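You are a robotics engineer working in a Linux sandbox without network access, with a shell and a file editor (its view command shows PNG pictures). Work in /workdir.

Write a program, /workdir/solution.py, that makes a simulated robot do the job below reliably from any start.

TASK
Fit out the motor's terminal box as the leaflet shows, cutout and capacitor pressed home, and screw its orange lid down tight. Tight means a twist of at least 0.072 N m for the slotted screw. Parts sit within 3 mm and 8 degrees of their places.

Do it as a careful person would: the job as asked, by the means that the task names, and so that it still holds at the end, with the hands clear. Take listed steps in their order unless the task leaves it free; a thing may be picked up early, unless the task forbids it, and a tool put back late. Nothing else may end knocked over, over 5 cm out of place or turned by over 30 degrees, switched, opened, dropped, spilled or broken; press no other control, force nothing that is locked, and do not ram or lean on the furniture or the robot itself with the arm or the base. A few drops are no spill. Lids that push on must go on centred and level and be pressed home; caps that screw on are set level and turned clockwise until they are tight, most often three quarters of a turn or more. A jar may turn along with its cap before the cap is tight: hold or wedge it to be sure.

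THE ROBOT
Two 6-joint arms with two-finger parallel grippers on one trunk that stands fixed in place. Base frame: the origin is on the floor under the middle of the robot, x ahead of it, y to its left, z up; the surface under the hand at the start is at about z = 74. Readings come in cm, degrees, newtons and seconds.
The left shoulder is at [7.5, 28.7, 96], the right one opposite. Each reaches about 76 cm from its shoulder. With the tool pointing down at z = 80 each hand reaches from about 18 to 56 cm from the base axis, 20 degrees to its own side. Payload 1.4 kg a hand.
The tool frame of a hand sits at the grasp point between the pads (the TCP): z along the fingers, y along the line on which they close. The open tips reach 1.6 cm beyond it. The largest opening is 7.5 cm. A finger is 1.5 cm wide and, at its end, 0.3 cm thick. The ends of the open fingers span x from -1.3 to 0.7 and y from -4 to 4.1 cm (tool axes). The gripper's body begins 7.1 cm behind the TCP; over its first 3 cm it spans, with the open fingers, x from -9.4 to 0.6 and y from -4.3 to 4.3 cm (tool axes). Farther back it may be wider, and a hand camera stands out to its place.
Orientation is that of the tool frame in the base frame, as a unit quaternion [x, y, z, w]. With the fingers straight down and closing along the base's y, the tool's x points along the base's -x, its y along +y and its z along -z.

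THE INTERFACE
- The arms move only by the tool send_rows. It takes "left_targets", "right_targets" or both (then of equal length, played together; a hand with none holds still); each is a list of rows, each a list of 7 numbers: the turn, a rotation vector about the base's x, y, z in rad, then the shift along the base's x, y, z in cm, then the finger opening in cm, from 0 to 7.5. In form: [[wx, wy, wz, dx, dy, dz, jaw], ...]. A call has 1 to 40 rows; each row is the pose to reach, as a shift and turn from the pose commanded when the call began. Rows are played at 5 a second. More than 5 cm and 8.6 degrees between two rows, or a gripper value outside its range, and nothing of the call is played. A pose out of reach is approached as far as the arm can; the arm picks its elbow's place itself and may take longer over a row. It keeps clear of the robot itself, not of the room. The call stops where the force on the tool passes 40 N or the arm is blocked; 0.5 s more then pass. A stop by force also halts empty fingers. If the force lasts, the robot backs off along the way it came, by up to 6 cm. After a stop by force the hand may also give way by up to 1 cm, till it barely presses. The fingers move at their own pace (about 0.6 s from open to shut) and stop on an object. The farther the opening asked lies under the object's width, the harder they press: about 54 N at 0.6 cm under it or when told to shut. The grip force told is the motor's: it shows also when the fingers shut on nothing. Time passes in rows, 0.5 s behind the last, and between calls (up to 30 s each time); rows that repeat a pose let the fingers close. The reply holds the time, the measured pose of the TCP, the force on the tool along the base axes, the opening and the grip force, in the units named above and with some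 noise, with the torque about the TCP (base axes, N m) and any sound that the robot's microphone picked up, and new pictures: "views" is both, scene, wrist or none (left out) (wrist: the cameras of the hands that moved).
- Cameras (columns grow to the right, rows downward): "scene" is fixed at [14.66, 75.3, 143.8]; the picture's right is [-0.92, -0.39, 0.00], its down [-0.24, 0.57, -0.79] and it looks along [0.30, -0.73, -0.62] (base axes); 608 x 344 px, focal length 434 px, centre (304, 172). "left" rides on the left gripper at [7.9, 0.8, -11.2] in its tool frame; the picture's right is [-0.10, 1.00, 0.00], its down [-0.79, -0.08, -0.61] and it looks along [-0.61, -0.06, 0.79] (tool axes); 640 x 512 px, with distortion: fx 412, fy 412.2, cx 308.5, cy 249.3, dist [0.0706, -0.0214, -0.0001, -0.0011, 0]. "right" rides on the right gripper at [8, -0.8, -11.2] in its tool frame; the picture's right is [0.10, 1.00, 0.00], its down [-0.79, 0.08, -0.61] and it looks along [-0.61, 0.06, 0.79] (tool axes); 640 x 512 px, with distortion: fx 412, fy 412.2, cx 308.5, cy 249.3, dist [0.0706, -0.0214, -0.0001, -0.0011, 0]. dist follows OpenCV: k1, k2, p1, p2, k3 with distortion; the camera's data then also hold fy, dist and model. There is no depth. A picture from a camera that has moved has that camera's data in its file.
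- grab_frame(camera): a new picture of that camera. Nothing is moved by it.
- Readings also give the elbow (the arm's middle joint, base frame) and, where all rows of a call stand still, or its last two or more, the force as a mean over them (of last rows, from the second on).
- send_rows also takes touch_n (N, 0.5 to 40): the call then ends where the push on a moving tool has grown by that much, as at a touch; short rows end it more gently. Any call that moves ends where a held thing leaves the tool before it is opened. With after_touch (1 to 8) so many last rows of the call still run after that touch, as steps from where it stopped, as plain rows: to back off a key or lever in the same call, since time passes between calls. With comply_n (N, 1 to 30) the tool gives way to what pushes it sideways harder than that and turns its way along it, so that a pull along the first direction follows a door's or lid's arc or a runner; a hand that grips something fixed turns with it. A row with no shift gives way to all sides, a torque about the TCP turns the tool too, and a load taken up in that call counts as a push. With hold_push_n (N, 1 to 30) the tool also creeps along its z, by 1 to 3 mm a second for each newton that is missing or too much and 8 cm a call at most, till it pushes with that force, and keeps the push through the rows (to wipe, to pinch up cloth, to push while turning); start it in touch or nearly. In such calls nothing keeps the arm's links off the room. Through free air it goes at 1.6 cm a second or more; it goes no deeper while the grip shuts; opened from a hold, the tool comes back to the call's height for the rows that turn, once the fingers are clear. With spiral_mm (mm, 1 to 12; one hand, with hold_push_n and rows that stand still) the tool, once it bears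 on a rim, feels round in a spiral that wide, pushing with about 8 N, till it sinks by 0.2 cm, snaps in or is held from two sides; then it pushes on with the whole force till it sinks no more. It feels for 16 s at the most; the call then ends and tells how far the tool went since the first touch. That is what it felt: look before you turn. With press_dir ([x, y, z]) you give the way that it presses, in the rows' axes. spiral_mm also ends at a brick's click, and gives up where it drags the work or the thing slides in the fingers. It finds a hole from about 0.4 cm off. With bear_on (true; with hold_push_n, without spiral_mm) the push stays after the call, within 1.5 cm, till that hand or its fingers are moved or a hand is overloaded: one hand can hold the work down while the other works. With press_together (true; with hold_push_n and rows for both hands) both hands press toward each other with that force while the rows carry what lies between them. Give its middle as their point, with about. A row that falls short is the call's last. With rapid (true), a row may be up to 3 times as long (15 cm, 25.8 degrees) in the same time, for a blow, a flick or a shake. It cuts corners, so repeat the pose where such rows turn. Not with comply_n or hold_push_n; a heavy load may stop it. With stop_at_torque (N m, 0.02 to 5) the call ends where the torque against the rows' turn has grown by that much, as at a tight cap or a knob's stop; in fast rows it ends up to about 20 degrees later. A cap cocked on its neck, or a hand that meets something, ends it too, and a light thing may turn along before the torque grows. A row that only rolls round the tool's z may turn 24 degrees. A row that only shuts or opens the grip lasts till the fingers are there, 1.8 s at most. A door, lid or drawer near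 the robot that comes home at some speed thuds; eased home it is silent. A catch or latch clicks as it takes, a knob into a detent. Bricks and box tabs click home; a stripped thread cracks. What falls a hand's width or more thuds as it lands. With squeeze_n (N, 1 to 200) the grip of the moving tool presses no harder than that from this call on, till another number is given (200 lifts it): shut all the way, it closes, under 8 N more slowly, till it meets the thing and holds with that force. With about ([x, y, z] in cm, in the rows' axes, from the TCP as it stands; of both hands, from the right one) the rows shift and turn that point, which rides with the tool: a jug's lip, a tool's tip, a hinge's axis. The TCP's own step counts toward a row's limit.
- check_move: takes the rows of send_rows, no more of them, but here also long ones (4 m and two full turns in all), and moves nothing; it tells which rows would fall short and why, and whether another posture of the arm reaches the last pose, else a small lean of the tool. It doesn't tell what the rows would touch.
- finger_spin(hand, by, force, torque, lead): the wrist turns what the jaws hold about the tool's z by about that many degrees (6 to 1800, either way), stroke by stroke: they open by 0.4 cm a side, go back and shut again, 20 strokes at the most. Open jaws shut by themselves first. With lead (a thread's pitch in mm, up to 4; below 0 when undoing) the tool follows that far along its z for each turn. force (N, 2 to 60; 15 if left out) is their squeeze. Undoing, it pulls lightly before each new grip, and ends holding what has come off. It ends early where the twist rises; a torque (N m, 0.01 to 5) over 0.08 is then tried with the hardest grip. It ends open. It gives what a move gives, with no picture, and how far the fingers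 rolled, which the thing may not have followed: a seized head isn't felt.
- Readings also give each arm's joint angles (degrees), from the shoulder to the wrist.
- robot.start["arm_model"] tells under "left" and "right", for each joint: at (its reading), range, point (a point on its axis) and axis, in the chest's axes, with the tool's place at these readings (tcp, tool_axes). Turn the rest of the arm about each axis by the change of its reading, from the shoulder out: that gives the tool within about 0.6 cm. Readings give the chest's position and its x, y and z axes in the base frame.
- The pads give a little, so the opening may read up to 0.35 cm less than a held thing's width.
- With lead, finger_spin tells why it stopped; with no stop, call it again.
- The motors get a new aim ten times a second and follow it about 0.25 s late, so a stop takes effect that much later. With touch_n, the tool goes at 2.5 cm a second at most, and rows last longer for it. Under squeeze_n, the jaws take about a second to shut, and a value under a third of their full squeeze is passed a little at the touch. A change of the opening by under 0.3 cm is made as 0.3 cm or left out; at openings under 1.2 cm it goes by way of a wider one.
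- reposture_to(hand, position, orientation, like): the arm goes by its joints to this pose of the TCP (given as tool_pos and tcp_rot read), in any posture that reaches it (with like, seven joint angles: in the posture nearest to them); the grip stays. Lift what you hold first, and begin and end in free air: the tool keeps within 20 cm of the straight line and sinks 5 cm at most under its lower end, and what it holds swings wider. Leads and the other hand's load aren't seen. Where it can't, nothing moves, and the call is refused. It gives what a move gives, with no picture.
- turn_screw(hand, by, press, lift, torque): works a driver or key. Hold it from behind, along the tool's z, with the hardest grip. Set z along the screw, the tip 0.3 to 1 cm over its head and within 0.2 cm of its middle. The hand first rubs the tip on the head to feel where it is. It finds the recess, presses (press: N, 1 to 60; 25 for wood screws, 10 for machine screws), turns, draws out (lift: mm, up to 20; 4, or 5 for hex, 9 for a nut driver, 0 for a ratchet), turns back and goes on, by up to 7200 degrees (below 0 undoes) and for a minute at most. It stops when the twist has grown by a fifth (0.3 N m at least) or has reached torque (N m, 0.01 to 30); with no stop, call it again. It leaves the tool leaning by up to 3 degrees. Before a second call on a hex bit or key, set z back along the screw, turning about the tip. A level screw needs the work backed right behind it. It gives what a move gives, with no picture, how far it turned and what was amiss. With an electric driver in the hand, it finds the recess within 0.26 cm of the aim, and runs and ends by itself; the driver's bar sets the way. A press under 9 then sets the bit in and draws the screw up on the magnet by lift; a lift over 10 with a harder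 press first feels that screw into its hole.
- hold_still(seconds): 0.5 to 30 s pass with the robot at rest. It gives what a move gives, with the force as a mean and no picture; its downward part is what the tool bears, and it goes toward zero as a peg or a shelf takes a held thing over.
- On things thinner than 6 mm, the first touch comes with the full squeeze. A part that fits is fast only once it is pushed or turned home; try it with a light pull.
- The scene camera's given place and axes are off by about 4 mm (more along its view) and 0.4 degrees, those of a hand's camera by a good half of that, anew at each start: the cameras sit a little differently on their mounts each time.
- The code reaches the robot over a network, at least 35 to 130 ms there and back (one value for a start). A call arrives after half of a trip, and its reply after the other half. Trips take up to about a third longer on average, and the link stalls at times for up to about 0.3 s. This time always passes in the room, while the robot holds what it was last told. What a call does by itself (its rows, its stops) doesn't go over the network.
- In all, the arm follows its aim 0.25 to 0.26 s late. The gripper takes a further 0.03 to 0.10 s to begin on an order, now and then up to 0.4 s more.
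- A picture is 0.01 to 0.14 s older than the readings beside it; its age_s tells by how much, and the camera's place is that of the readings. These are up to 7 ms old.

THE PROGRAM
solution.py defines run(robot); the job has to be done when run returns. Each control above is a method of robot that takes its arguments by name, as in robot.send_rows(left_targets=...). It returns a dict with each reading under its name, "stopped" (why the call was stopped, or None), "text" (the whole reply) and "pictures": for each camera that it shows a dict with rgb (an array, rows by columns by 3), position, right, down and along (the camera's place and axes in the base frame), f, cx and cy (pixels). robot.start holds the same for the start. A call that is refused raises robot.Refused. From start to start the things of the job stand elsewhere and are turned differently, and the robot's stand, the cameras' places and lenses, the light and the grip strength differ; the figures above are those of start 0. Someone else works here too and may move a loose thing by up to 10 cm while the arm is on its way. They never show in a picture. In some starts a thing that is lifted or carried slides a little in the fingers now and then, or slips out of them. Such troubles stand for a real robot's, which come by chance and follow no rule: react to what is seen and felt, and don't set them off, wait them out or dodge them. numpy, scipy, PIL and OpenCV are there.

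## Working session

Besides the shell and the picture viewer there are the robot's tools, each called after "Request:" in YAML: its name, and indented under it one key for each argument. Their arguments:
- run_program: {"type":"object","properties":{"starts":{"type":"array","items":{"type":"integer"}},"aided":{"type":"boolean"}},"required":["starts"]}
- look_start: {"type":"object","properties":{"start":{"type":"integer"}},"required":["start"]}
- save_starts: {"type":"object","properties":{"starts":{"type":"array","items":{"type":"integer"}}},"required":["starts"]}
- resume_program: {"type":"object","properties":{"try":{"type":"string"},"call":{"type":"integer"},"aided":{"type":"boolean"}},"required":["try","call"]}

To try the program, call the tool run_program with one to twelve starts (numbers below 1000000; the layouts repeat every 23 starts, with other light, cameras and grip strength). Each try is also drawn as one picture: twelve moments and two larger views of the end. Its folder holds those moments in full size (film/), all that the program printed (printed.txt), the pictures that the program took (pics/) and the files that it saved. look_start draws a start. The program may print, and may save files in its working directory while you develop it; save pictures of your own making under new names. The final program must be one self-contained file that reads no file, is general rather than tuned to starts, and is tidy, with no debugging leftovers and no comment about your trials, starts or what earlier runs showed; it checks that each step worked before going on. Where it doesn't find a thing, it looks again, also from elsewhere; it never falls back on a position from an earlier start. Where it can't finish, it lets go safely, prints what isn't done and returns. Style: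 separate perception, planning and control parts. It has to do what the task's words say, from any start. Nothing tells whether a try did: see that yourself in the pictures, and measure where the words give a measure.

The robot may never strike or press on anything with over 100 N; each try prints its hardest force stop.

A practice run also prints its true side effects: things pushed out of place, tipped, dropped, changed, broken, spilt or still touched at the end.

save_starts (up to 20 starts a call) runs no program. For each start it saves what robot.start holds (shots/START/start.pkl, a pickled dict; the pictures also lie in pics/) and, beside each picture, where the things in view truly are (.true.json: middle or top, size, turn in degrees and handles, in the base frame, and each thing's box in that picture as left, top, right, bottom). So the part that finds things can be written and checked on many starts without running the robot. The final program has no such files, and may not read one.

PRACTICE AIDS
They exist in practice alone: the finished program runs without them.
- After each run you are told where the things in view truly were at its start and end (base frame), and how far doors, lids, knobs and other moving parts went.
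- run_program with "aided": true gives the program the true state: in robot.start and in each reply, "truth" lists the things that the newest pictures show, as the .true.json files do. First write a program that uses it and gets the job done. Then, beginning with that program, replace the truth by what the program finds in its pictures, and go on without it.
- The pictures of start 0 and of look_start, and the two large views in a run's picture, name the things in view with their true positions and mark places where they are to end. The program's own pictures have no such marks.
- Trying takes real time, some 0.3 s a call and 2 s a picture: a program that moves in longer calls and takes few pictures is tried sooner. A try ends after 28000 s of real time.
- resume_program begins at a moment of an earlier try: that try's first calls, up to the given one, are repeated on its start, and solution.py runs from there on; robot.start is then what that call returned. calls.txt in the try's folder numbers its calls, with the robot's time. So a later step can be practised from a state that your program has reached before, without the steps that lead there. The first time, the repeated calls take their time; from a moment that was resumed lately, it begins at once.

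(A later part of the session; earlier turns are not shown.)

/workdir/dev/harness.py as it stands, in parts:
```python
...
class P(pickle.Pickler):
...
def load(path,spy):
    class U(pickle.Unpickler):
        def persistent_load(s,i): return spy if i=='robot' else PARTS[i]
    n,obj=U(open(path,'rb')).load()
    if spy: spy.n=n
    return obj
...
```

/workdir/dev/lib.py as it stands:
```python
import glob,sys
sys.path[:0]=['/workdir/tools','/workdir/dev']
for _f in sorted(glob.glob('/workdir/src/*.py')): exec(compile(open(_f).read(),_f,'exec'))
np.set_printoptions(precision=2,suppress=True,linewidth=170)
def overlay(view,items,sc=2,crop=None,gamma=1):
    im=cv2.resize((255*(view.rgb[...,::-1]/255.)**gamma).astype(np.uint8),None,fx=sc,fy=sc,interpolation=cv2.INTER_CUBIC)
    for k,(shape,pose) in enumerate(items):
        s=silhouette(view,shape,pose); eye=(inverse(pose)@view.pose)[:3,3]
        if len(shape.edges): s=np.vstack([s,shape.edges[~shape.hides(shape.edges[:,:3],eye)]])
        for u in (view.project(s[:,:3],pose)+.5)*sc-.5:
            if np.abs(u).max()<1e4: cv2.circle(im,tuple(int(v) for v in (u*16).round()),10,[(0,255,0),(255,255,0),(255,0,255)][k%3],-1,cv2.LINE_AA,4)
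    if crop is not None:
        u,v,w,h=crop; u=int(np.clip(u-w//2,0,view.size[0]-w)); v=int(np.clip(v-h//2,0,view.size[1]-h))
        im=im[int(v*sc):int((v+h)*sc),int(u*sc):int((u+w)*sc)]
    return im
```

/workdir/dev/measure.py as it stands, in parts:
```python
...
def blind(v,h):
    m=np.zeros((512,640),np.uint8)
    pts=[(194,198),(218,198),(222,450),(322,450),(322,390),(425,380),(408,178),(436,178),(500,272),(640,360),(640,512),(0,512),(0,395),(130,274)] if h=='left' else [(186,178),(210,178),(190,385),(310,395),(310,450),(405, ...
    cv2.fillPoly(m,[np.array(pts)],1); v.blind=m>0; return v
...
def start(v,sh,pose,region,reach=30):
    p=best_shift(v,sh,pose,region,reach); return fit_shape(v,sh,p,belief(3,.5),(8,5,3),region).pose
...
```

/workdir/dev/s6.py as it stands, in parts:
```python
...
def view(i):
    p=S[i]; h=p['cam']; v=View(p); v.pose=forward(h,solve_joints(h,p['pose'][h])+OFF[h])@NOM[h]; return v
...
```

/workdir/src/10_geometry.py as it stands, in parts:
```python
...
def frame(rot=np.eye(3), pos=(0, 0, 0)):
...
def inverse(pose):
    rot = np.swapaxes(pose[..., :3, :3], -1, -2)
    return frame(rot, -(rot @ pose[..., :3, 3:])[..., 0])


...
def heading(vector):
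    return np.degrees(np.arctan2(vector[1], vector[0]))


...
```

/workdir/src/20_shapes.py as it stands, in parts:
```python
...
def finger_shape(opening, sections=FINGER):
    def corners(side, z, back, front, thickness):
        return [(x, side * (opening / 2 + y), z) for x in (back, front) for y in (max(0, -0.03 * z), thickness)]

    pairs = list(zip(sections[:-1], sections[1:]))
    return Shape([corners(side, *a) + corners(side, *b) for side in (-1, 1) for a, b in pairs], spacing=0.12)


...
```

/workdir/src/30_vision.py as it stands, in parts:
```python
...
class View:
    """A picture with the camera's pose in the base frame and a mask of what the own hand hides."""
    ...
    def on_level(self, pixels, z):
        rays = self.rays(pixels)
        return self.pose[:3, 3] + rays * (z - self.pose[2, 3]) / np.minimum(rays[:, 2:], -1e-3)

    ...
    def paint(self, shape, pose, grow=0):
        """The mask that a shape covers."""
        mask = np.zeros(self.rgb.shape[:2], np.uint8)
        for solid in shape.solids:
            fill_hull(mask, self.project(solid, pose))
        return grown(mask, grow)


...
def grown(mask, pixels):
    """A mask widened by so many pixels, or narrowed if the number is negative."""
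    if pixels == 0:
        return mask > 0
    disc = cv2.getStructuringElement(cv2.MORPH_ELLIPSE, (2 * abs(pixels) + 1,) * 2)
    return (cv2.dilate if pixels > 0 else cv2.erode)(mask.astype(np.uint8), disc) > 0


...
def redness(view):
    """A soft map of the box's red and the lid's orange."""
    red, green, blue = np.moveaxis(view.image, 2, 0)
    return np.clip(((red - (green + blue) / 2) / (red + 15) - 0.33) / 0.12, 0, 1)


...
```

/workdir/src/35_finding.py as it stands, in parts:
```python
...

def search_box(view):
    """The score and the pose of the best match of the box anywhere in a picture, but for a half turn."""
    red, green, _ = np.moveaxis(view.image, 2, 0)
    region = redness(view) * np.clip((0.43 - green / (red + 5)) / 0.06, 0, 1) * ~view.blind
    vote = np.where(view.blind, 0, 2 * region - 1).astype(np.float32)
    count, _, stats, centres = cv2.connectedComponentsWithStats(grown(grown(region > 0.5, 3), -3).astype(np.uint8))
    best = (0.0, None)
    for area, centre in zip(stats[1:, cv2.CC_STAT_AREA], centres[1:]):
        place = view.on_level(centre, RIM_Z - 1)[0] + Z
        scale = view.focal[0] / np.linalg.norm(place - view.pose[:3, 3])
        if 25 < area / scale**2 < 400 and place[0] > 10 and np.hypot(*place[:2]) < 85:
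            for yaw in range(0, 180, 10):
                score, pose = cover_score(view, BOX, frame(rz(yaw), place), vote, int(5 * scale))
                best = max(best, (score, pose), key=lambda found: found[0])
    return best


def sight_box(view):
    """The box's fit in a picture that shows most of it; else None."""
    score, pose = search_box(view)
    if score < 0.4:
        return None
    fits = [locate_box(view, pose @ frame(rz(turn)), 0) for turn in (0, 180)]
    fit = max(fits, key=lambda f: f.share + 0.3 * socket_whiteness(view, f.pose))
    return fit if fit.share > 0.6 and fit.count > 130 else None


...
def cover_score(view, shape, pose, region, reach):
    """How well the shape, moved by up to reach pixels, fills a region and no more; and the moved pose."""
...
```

```bash
cd /workdir; python3 - <<'E'
p='src/35_finding.py'; s=open(p).read()
a=s.index('def search_box'); b=s.index('def sight_box(')
s=s[:a]+'''def search_box(view):
    """The score and the pose of the best match of the box anywhere in a picture, but for a half turn."""
    red, green, blue = np.moveaxis(view.image, 2, 0)
    orange = (green - blue) / np.maximum(red - blue, 1)
    region = redness(view) * np.clip((0.3 - orange) / 0.06, 0, 1) * ~view.blind
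    vote = np.where(view.blind, 0, 2 * region - 1).astype(np.float32)
    count, labels, stats, centres = cv2.connectedComponentsWithStats(grown(grown(region > 0.5, 3), -3).astype(np.uint8))
    best = (0.0, None)
    for label in range(1, count):
        place = view.on_level(centres[label], RIM_Z - 1)[0] + Z
        scale = view.focal[0] / np.linalg.norm(place - view.pose[:3, 3])
        if 25 < stats[label, cv2.CC_STAT_AREA] / scale**2 < 400 and place[0] > 10 and np.hypot(*place[:2]) < 85:
            doubt = 2 * max(np.median(orange[labels == label]) - 0.15, 0)
            for yaw in range(0, 180, 10):
                score, pose = cover_score(view, BOX, frame(rz(yaw), place), vote, int(5 * scale))
                best = max(best, (score - doubt, pose), key=first)
    return best


'''+s[b:]
open(p,'w').write(s)
E
cat > tmp/t.py <<'E'
import sys; sys.path.insert(0,'/workdir/dev')
from harness import *
for f in sorted(glob.glob('/workdir/runs/027_start2/pics/0[0-4]*_[lr]*.png'))[2:]:
    j=json.load(open(f[:-4]+'.json')); j['rgb']=cv2.imread(f)[...,::-1]; v=View(j)
    v.blind=v.paint(finger_shape(7.5,np.vstack([FINGER,FINGER_ROOT[1:]])),v.pose@inverse(CAMERA_MOUNT[f.split('_')[-1][:-4]]),3); v.blind[368:]=True
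    sc,p=search_box(v); fit=sight_box(v); print(f[-14:],round(sc,2),fit and (round(fit.share,2),fit.count,heading(fit.pose[:3,0]).round(),fit.pose[:3,3]))
for s in range(23):
    st=pickle.load(open(f'/workdir/shots/{s}/start.pkl','rb')); sc,P=search_box(View(st['pictures']['scene'])); print(s,round(sc,2),None if P is None else P[:2,3].round(),end='; ')
E
python3 tmp/t.py
```

```text
s/006_left.png 0.54 (np.float64(0.74), 426, np.float64(46.0), array([28.93, 51.14, 88.41]))
s/009_left.png 0.6 (np.float64(0.79), 490, np.float64(46.0), array([28.54, 50.99, 88.51]))
s/013_left.png 0.62 (np.float64(0.97), 423, np.float64(46.0), array([28.96, 50.41, 88.99]))
s/015_left.png 0.58 (np.float64(0.78), 450, np.float64(46.0), array([29.55, 50.14, 88.62]))
s/021_left.png 0.63 (np.float64(0.9), 515, np.float64(46.0), array([27.77, 50.72, 88.69]))
/028_right.png 0.6 (np.float64(0.78), 473, np.float64(43.0), array([29.2 , 51.48, 89.35]))
/030_right.png 0.62 (np.float64(0.78), 470, np.float64(43.0), array([29.32, 51.32, 89.28]))
/032_right.png 0.67 (np.float64(0.71), 434, np.float64(44.0), array([28.87, 51.37, 88.95]))
/035_right.png 0.72 (np.float64(0.83), 511, np.float64(44.0), array([28.87, 51.08, 89.12]))
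/040_right.png 0.47 (np.float64(0.75), 457, np.float64(43.0), array([28.96, 51.28, 90.43]))
0 0.73 [51. 10.]; 1 0.87 [50. -6.]; 2 0.82 [29. 50.]; 3 0.9 [51. 20.]; 4 0.91 [51.  1.]; 5 0.82 [ 50. -29.]; 6 0.0 None; 7 0.84 [51. 20.]; 8 0.8 [52.  8.]; 9 0.56 [50. -6.]; 10 0.86 [50.  0.]; 11 0.8 [ 43. -29.]; 12 0.8 [51.  0.]; 13 0.76 [52. -1.]; 14 0.85 [ 44. -29.]; 15 0.72 [51. -2.]; 16 0.83 [ 42. -29.]; 17 0.69 [52.  0.]; 18 0.57 [45. 25.]; 19 0.9 [54.  5.]; 20 0.84 [50.  5.]; 21 0.74 [49.  6.]; 22 0.73 [ 43. -36.]; 
```

Request:
run_program:
  starts: [1,2,3,5,6,9,14,18,19,21]
  aided: true

```text
start 1: the program ran to its end; ended at 144 s after 68 calls; force stops 0; side effects: none; picture: runs/028_start1/film.png
truly, at the start (base frame, cm): terminal block middle [44.2, 11.0, 74.7], turned 164.0 degrees; cable grommet middle [33.9, 17.0, 74.9], turned -128.0 degrees; hooded box lid middle [55.5, -29.0, 75.7], turned -15.0 degrees; thermal cutout middle [41.8, 15.8, 74.9], turned 120.0 degrees; run capacitor middle [54.6, 12.2, 75.5], turned 17.0 degrees; slotted screw middle [40.0, -4.2, 74.3], turned 103.0 degrees; slotted screw middle [34.6, 3.1, 74.3], turned 158.0 degrees; slotted screw middle [30.1, -29.0, 74.4], turned 37.0 degrees; slotted screw middle [30.6, -12.5, 74.3], turned -106.0 degrees; open pump motor middle [50.5, -5.9, 81.3], turned -90.0 degrees; flat screwdriver middle [60.0, 18.2, 85.3], turned -86.0 degrees
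truly, at the end (base frame, cm): terminal block middle [44.2, 11.0, 74.7], turned 164.0 degrees; cable grommet middle [33.9, 17.0, 74.9], turned -128.0 degrees; hooded box lid middle [55.5, -29.0, 75.7], turned -15.0 degrees; thermal cutout middle [41.8, 15.8, 74.9], turned 120.0 degrees; run capacitor middle [54.6, 12.2, 75.5], turned 17.0 degrees; blue wound pole middle [40.1, -50.0, 76.8], turned 0.0 degrees; yellow wound pole middle [40.1, -57.0, 76.8], turned 0.0 degrees; red wound pole middle [40.1, -64.0, 76.8], turned 0.0 degrees; blue wound pole middle [47.1, -50.0, 76.8], turned 0.0 degrees; yellow wound pole middle [47.1, -57.0, 76.8], turned 0.0 degrees; cross screwdriver middle [57.7, -50.5, 84.8], turned -107.0 degrees; open pump motor middle [50.5, -5.9, 81.3], turned -90.0 degrees; red wound pole middle [47.1, -64.0, 76.8], turned 0.0 degrees
views 26 miss [8 1 1 1 2 1 2 2 2] box [-0.1   0.39  0.01] ['left', 'right'] cpu 9
CHECKPOINT survey call 68 t=143.6

start 2: the program ran to its end; ended at 140 s after 62 calls; force stops 0; side effects: none; picture: runs/028_start2/film.png
truly, at the start (base frame, cm): terminal block middle [21.0, 62.3, 74.7], turned 24.0 degrees; cable grommet middle [11.7, 60.5, 74.9], turned 143.0 degrees; hooded box lid middle [52.4, 33.7, 75.7], turned 117.0 degrees; thermal cutout middle [-6.1, 60.1, 74.9], turned 122.0 degrees; run capacitor middle [5.4, 62.4, 75.5], turned -120.0 degrees; slotted screw middle [27.1, 24.7, 74.4], turned -153.0 degrees; open pump motor middle [29.3, 49.2, 81.3], turned -45.0 degrees; flat screwdriver middle [18.9, 72.9, 85.3], turned -41.0 degrees; red wound pole middle [63.0, 0.8, 76.8], turned 45.0 degrees; yellow wound pole middle [58.1, 5.8, 76.8], turned 45.0 degrees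; leaflet middle [51.3, 69.9, 87.3], turned -34.0 degrees; blue wound pole middle [53.1, 10.7, 76.8], turned 45.0 degrees
truly, at the end (base frame, cm): cable grommet middle [11.7, 60.5, 74.9], turned 143.0 degrees; hooded box lid middle [52.4, 33.7, 75.7], turned 117.0 degrees; thermal cutout middle [-6.1, 60.1, 74.9], turned 122.0 degrees; run capacitor middle [5.4, 62.4, 75.5], turned -120.0 degrees; flat screwdriver middle [18.9, 72.9, 85.3], turned -41.0 degrees
views 23 miss [3 9 2 9 2 2 2 6 5] box [0.13 0.67 0.37] ['left', 'right'] cpu 8
CHECKPOINT survey call 62 t=140.1

start 3: the program ran to its end; ended at 123 s after 65 calls; force stops 0; side effects: none; picture: runs/028_start3/film.png
truly, at the start (base frame, cm): terminal block middle [40.5, 16.2, 74.7], turned -112.0 degrees; cable grommet middle [49.7, 41.5, 74.9], turned -68.0 degrees; hooded box lid middle [52.1, -11.5, 75.7], turned 173.0 degrees; thermal cutout middle [30.6, 29.9, 74.9], turned -138.0 degrees; run capacitor middle [65.7, 15.1, 75.5], turned -35.0 degrees; slotted screw middle [35.8, 28.9, 74.3], turned 150.0 degrees; slotted screw middle [29.6, 8.4, 74.3], turned -176.0 degrees; slotted screw middle [39.5, 30.7, 74.4], turned -102.0 degrees; slotted screw middle [39.5, 22.1, 74.3], turned 130.0 degrees; yellow wound pole middle [40.1, -32.0, 76.8], turned 0.0 degrees; blue wound pole middle [40.1, -25.0, 76.8], turned 0.0 degrees; yellow wound pole middle [47.1, -32.0, 76.8], turned 0.0 degrees; blue wound pole middle [47.1, -25.0, 76.8], turned 0.0 degrees; red wound pole middle [40.1, -39.0, 76.8], turned 0.0 degrees; red wound pole middle [47.1, -39.0, 76.8], turned 0.0 degrees; cross screwdriver middle [57.7, -25.5, 84.8], turned -107.0 degrees
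truly, at the end (base frame, cm): terminal block middle [40.5, 16.2, 74.7], turned -112.0 degrees; cable grommet middle [49.7, 41.5, 74.9], turned -68.0 degrees; hooded box lid middle [52.1, -11.5, 75.7], turned 173.0 degrees; thermal cutout middle [30.6, 29.9, 74.9], turned -138.0 degrees; run capacitor middle [65.7, 15.1, 75.5], turned -35.0 degrees; slotted screw middle [29.6, 8.4, 74.3], turned -176.0 degrees; slotted screw middle [39.5, 30.7, 74.4], turned -102.0 degrees; red wound pole middle [40.1, -39.0, 76.8], turned 0.0 degrees; yellow wound pole middle [40.1, -32.0, 76.8], turned 0.0 degrees; red wound pole middle [47.1, -39.0, 76.8], turned 0.0 degrees; open pump motor middle [50.5, 19.1, 81.3], turned -90.0 degrees; blue wound pole middle [40.1, -25.0, 76.8], turned 0.0 degrees; slot wedge middle [39.5, -70.0, 77.1], turned 0.0 degrees; yellow wound pole middle [47.1, -32.0, 76.8], turned 0.0 degrees; slot wedge middle [44.5, -70.0, 77.1], turned 0.0 degrees
views 26 miss [ 2  2  1  1  1 22  0  2  3] box [0.22 0.24 0.09] ['left'] cpu 9
CHECKPOINT survey call 65 t=122.9

start 5: the program ran to its end; ended at 150 s after 71 calls; force stops 0; side effects: none; picture: runs/028_start5/film.png
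truly, at the start (base frame, cm): terminal block middle [35.5, -17.3, 74.7], turned -159.0 degrees; cable grommet middle [49.0, -6.3, 74.9], turned -123.0 degrees; hooded box lid middle [45.7, -57.1, 75.7], turned 133.0 degrees; thermal cutout middle [56.8, -13.1, 74.9], turned -96.0 degrees; run capacitor middle [65.8, -21.7, 75.5], turned -45.0 degrees; slotted screw middle [26.5, -22.7, 74.3], turned -160.0 degrees; slotted screw middle [52.9, -7.5, 74.4], turned -166.0 degrees; slotted screw middle [39.8, -22.7, 74.4], turned 125.0 degrees; slotted screw middle [39.1, -12.9, 74.4], turned -115.0 degrees; open pump motor middle [49.2, -29.3, 81.3], turned -135.0 degrees; cross screwdriver middle [22.7, -65.9, 84.8], turned -152.0 degrees; blue wound pole middle [10.7, -53.1, 76.8], turned -45.0 degrees; blue wound pole middle [15.7, -58.1, 76.8], turned -45.0 degrees; yellow wound pole middle [10.7, -63.0, 76.8], turned -45.0 degrees
truly, at the end (base frame, cm): terminal block middle [35.5, -17.3, 74.7], turned -159.0 degrees; cable grommet middle [49.0, -6.3, 74.9], turned -123.0 degrees; hooded box lid middle [45.7, -57.1, 75.7], turned 133.0 degrees; thermal cutout middle [56.8, -13.1, 74.9], turned -96.0 degrees; run capacitor middle [65.8, -21.7, 75.5], turned -45.0 degrees; cross screwdriver middle [22.7, -65.9, 84.8], turned -152.0 degrees; blue wound pole middle [10.7, -53.1, 76.8], turned -45.0 degrees; blue wound pole middle [15.7, -58.1, 76.8], turned -45.0 degrees; open pump motor middle [49.2, -29.3, 81.3], turned -135.0 degrees; insulating disc middle [15.9, -72.5, 74.9], turned -135.0 degrees
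views 26 miss [2 2 2 3 2 1 2 1 2 2 6 2 3 3] box [-0.31  0.12 -0.16] ['left', 'right'] cpu 10
CHECKPOINT survey call 71 t=149.6

start 6: the program ran to its end; ended at 133 s after 67 calls; force stops 0; side effects: none; picture: runs/028_start6/film.png
truly, at the start (base frame, cm): terminal block middle [38.4, -10.6, 74.7], turned -107.0 degrees; cable grommet middle [33.3, 11.4, 74.9], turned -93.0 degrees; hooded box lid middle [54.1, -24.9, 75.7], turned -178.0 degrees; thermal cutout middle [55.4, 27.9, 74.9], turned -138.0 degrees; run capacitor middle [44.4, 15.1, 75.5], turned -148.0 degrees; slotted screw middle [36.4, -24.4, 74.4], turned -72.0 degrees; slotted screw middle [39.7, 1.9, 74.3], turned 167.0 degrees; slotted screw middle [49.9, -37.8, 74.4], turned 154.0 degrees; open pump motor middle [50.5, -5.9, 81.3], turned -90.0 degrees; flat screwdriver middle [60.0, 18.2, 85.3], turned -86.0 degrees; blue wound pole middle [40.1, -50.0, 76.8], turned 0.0 degrees; blue wound pole middle [47.1, -50.0, 76.8], turned 0.0 degrees; cross screwdriver middle [57.7, -50.5, 84.8], turned -107.0 degrees; yellow wound pole middle [40.1, -57.0, 76.8], turned 0.0 degrees
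truly, at the end (base frame, cm): terminal block middle [38.4, -10.6, 74.7], turned -107.0 degrees; cable grommet middle [33.3, 11.4, 74.9], turned -93.0 degrees; hooded box lid middle [54.1, -24.9, 75.7], turned -178.0 degrees; thermal cutout middle [55.4, 27.9, 74.9], turned -138.0 degrees; run capacitor middle [44.4, 15.1, 75.5], turned -148.0 degrees; slotted screw middle [36.4, -24.4, 74.4], turned -72.0 degrees; slotted screw middle [49.9, -37.8, 74.4], turned 154.0 degrees; blue wound pole middle [40.1, -50.0, 76.8], turned 0.0 degrees; yellow wound pole middle [40.1, -57.0, 76.8], turned 0.0 degrees; red wound pole middle [40.1, -64.0, 76.8], turned 0.0 degrees; blue wound pole middle [47.1, -50.0, 76.8], turned 0.0 degrees; open pump motor middle [50.5, -5.9, 81.3], turned -90.0 degrees; yellow wound pole middle [47.1, -57.0, 76.8], turned 0.0 degrees; flat screwdriver middle [60.0, 18.2, 85.3], turned -86.0 degrees; cross screwdriver middle [57.7, -50.5, 84.8], turned -107.0 degrees; red wound pole middle [47.1, -64.0, 76.8], turned 0.0 degrees
views 26 miss [2 9 2 1 3 2 2 1 2 2] box [-0.16  0.44 -0.09] ['left', 'right'] cpu 10
CHECKPOINT survey call 67 t=132.7

start 9: the program ran to its end; ended at 132 s after 62 calls; force stops 0; side effects: none; picture: runs/028_start9/film.png
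truly, at the start (base frame, cm): terminal block middle [29.8, -8.3, 74.7], turned 159.0 degrees; cable grommet middle [34.7, -10.7, 74.9], turned -33.0 degrees; hooded box lid middle [55.9, -32.5, 75.7], turned -32.0 degrees; thermal cutout middle [40.1, 3.3, 74.9], turned 180.0 degrees; run capacitor middle [34.5, 20.0, 75.5], turned 48.0 degrees; slotted screw middle [35.6, -4.7, 74.3], turned 110.0 degrees; slotted screw middle [40.5, 8.2, 74.4], turned -101.0 degrees; slotted screw middle [63.8, -13.8, 74.4], turned 144.0 degrees; slotted screw middle [35.3, -28.5, 74.3], turned 126.0 degrees; flat screwdriver middle [60.0, 18.2, 85.3], turned -86.0 degrees; open pump motor middle [50.5, -5.9, 81.3], turned -90.0 degrees; blue wound pole middle [40.1, -50.0, 76.8], turned 0.0 degrees; blue wound pole middle [47.1, -50.0, 76.8], turned 0.0 degrees; cross screwdriver middle [57.7, -50.5, 84.8], turned -107.0 degrees; yellow wound pole middle [40.1, -57.0, 76.8], turned 0.0 degrees; yellow wound pole middle [47.1, -57.0, 76.8], turned 0.0 degrees
truly, at the end (base frame, cm): terminal block middle [29.8, -8.3, 74.7], turned 159.0 degrees; hooded box lid middle [55.9, -32.5, 75.7], turned -32.0 degrees; slotted screw middle [35.3, -28.5, 74.3], turned 126.0 degrees; flat screwdriver middle [60.0, 18.2, 85.3], turned -86.0 degrees; open pump motor middle [50.5, -5.9, 81.3], turned -90.0 degrees; blue wound pole middle [40.1, -50.0, 76.8], turned 0.0 degrees; yellow wound pole middle [40.1, -57.0, 76.8], turned 0.0 degrees; red wound pole middle [40.1, -64.0, 76.8], turned 0.0 degrees; blue wound pole middle [47.1, -50.0, 76.8], turned 0.0 degrees; yellow wound pole middle [47.1, -57.0, 76.8], turned 0.0 degrees; cross screwdriver middle [57.7, -50.5, 84.8], turned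 -107.0 degrees; red wound pole middle [47.1, -64.0, 76.8], turned 0.0 degrees
views 25 miss [ 1  1  1  1  1 25  2  1 24  6  3] box [-0.03  0.19 -0.01] ['left', 'right'] cpu 12
CHECKPOINT survey call 62 t=132.0

start 14: the program ran to its end; ended at 151 s after 66 calls; force stops 0; side effects: none; picture: runs/028_start14/film.png
truly, at the start (base frame, cm): terminal block middle [39.1, -17.1, 74.7], turned -164.0 degrees; cable grommet middle [49.1, -1.3, 74.9], turned 93.0 degrees; hooded box lid middle [32.3, -64.1, 75.7], turned 88.0 degrees; run capacitor middle [58.9, -9.7, 75.5], turned -83.0 degrees; slotted screw middle [44.0, -11.1, 74.4], turned 70.0 degrees; slotted screw middle [47.1, -42.2, 74.4], turned 73.0 degrees; slotted screw middle [33.1, -24.1, 74.4], turned -21.0 degrees; slotted screw middle [30.4, -21.4, 74.3], turned 102.0 degrees; cross screwdriver middle [15.7, -65.9, 84.8], turned -152.0 degrees; open pump motor middle [42.1, -29.3, 81.3], turned -135.0 degrees; blue wound pole middle [8.6, -58.1, 76.8], turned -45.0 degrees; leaflet middle [65.8, -49.8, 87.3], turned -117.0 degrees
truly, at the end (base frame, cm): terminal block middle [39.1, -17.1, 74.7], turned -164.0 degrees; cable grommet middle [49.1, -1.3, 74.9], turned 93.0 degrees; hooded box lid middle [32.3, -64.1, 75.7], turned 88.0 degrees; thermal cutout middle [32.2, -11.6, 74.9], turned -178.0 degrees; run capacitor middle [58.9, -9.7, 75.5], turned -83.0 degrees; slotted screw middle [44.0, -11.1, 74.4], turned 70.0 degrees; slotted screw middle [47.1, -42.2, 74.4], turned 73.0 degrees; cross screwdriver middle [15.7, -65.9, 84.8], turned -152.0 degrees; blue wound pole middle [8.6, -58.1, 76.8], turned -45.0 degrees; open pump motor middle [42.1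, -29.3, 81.3], turned -135.0 degrees
views 25 miss [1 3 2 4 3 1 2 1 1 2 1] box [-0.31  0.29  0.06] ['left', 'right'] cpu 9
CHECKPOINT survey call 66 t=151.3

start 18: the program ran to its end; ended at 139 s after 67 calls; force stops 0; side effects: none; picture: runs/028_start18/film.png
truly, at the start (base frame, cm): terminal block middle [57.9, 21.3, 74.7], turned -31.0 degrees; cable grommet middle [35.1, 32.0, 74.9], turned -118.0 degrees; hooded box lid middle [50.8, -0.2, 75.7], turned 178.0 degrees; thermal cutout middle [33.2, 42.8, 74.9], turned 54.0 degrees; run capacitor middle [40.8, 55.2, 75.5], turned -69.0 degrees; slotted screw middle [26.8, 9.2, 74.3], turned -85.0 degrees; slotted screw middle [32.6, 3.8, 74.4], turned 27.0 degrees; slotted screw middle [51.3, 9.5, 74.4], turned 13.0 degrees; yellow wound pole middle [42.1, -27.0, 76.8], turned 0.0 degrees; red wound pole middle [42.1, -34.0, 76.8], turned 0.0 degrees; yellow wound pole middle [35.1, -27.0, 76.8], turned 0.0 degrees; red wound pole middle [35.1, -34.0, 76.8], turned 0.0 degrees; blue wound pole middle [42.1, -20.0, 76.8], turned 0.0 degrees; blue wound pole middle [35.1, -20.0, 76.8], turned 0.0 degrees; cross screwdriver middle [52.7, -20.5, 84.8], turned -107.0 degrees; insulating disc middle [52.5, -30.0, 74.9], turned -90.0 degrees
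truly, at the end (base frame, cm): terminal block middle [57.9, 21.3, 74.7], turned -31.0 degrees; cable grommet middle [35.1, 32.0, 74.9], turned -118.0 degrees; hooded box lid middle [50.8, -0.2, 75.7], turned 178.0 degrees; thermal cutout middle [33.2, 42.8, 74.9], turned 54.0 degrees; run capacitor middle [40.8, 55.2, 75.5], turned -69.0 degrees; red wound pole middle [35.1, -34.0, 76.8], turned 0.0 degrees; slot wedge middle [34.5, -65.0, 77.1], turned 0.0 degrees; yellow wound pole middle [35.1, -27.0, 76.8], turned 0.0 degrees; red wound pole middle [42.1, -34.0, 76.8], turned 0.0 degrees; slot wedge middle [39.5, -65.0, 77.1], turned 0.0 degrees; yellow wound pole middle [42.1, -27.0, 76.8], turned 0.0 degrees; blue wound pole middle [35.1, -20.0, 76.8], turned 0.0 degrees
views 26 miss [1 2 1 2 3 2 2 2 2 2 2 4] box [0.45 0.09 0.18] ['left', 'right'] cpu 10
CHECKPOINT survey call 67 t=139.1

start 19: the program ran to its end; ended at 141 s after 66 calls; force stops 0; side effects: none; picture: runs/028_start19/film.png
truly, at the start (base frame, cm): terminal block middle [35.1, 8.3, 74.7], turned -117.0 degrees; cable grommet middle [44.3, -4.2, 74.9], turned 113.0 degrees; hooded box lid middle [65.3, -17.5, 75.7], turned 114.0 degrees; thermal cutout middle [46.1, 40.3, 74.9], turned -82.0 degrees; run capacitor middle [52.9, 31.8, 75.5], turned 31.0 degrees; slotted screw middle [39.8, -4.4, 74.3], turned 109.0 degrees; slotted screw middle [38.4, -9.7, 74.3], turned -114.0 degrees; slotted screw middle [44.1, 13.1, 74.3], turned 154.0 degrees; open pump motor middle [55.5, 4.1, 81.3], turned -90.0 degrees; blue wound pole middle [45.1, -40.0, 76.8], turned 0.0 degrees
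truly, at the end (base frame, cm): terminal block middle [35.1, 8.3, 74.7], turned -117.0 degrees; cable grommet middle [44.3, -4.2, 74.9], turned 113.0 degrees; hooded box lid middle [65.3, -17.5, 75.7], turned 114.0 degrees; thermal cutout middle [46.1, 40.3, 74.9], turned -82.0 degrees; run capacitor middle [52.9, 31.8, 75.5], turned 31.0 degrees; slotted screw middle [39.8, -4.4, 74.3], turned 109.0 degrees; slotted screw middle [38.4, -9.7, 74.3], turned -114.0 degrees; slotted screw middle [44.1, 13.1, 74.3], turned 154.0 degrees; slotted screw middle [50.4, -28.2, 74.3], turned -160.0 degrees; yellow wound pole middle [45.1, -47.0, 76.8], turned 0.0 degrees; red wound pole middle [45.1, -54.0, 76.8], turned 0.0 degrees; blue wound pole middle [45.1, -40.0, 76.8], turned 0.0 degrees; yellow wound pole middle [52.1, -47.0, 76.8], turned 0.0 degrees; red wound pole middle [52.1, -54.0, 76.8], turned 0.0 degrees; blue wound pole middle [52.1, -40.0, 76.8], turned 0.0 degrees
views 26 miss [1 2 2 1 5 2 1 1 1 1 1] box [ 0.25  0.35 -0.05] ['left', 'right'] cpu 10
CHECKPOINT survey call 66 t=140.6

start 21: the program ran to its end; ended at 134 s after 64 calls; force stops 0; side effects: none; picture: runs/028_start21/film.png
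truly, at the start (base frame, cm): terminal block middle [35.3, -4.7, 74.7], turned 57.0 degrees; cable grommet middle [60.9, -0.5, 74.9], turned -66.0 degrees; hooded box lid middle [53.5, -24.4, 75.7], turned 87.0 degrees; thermal cutout middle [44.0, 25.9, 74.9], turned -80.0 degrees; run capacitor middle [36.7, 2.8, 75.5], turned -24.0 degrees; slotted screw middle [50.6, 20.2, 74.3], turned 167.0 degrees; slotted screw middle [48.7, -13.8, 74.4], turned 91.0 degrees; slotted screw middle [35.9, -10.8, 74.3], turned 177.0 degrees; slotted screw middle [52.6, -9.1, 74.4], turned 43.0 degrees; blue wound pole middle [40.1, -40.0, 76.8], turned 0.0 degrees; open pump motor middle [50.5, 4.1, 81.3], turned -90.0 degrees; blue wound pole middle [47.1, -40.0, 76.8], turned 0.0 degrees; cross screwdriver middle [57.7, -40.5, 84.8], turned -107.0 degrees; yellow wound pole middle [40.1, -47.0, 76.8], turned 0.0 degrees; yellow wound pole middle [47.1, -47.0, 76.8], turned 0.0 degrees; red wound pole middle [40.1, -54.0, 76.8], turned 0.0 degrees
truly, at the end (base frame, cm): terminal block middle [35.3, -4.7, 74.7], turned 57.0 degrees; cable grommet middle [60.9, -0.5, 74.9], turned -66.0 degrees; hooded box lid middle [53.5, -24.4, 75.7], turned 87.0 degrees; run capacitor middle [36.7, 2.8, 75.5], turned -24.0 degrees; slotted screw middle [48.7, -13.8, 74.4], turned 91.0 degrees; slotted screw middle [35.9, -10.8, 74.3], turned 177.0 degrees; yellow wound pole middle [40.1, -47.0, 76.8], turned 0.0 degrees; blue wound pole middle [40.1, -40.0, 76.8], turned 0.0 degrees; red wound pole middle [40.1, -54.0, 76.8], turned 0.0 degrees; open pump motor middle [50.5, 4.1, 81.3], turned -90.0 degrees; yellow wound pole middle [47.1, -47.0, 76.8], turned 0.0 degrees; blue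 wound pole middle [47.1, -40.0, 76.8], turned 0.0 degrees; red wound pole middle [47.1, -54.0, 76.8], turned 0.0 degrees; cross screwdriver middle [57.7, -40.5, 84.8], turned -107.0 degrees
views 26 miss [ 1  2  2  1  2  2 13  2  2  2  1  1] box [0.22 0.33 0.03] ['left', 'right'] cpu 10
CHECKPOINT survey call 64 t=133.7
```

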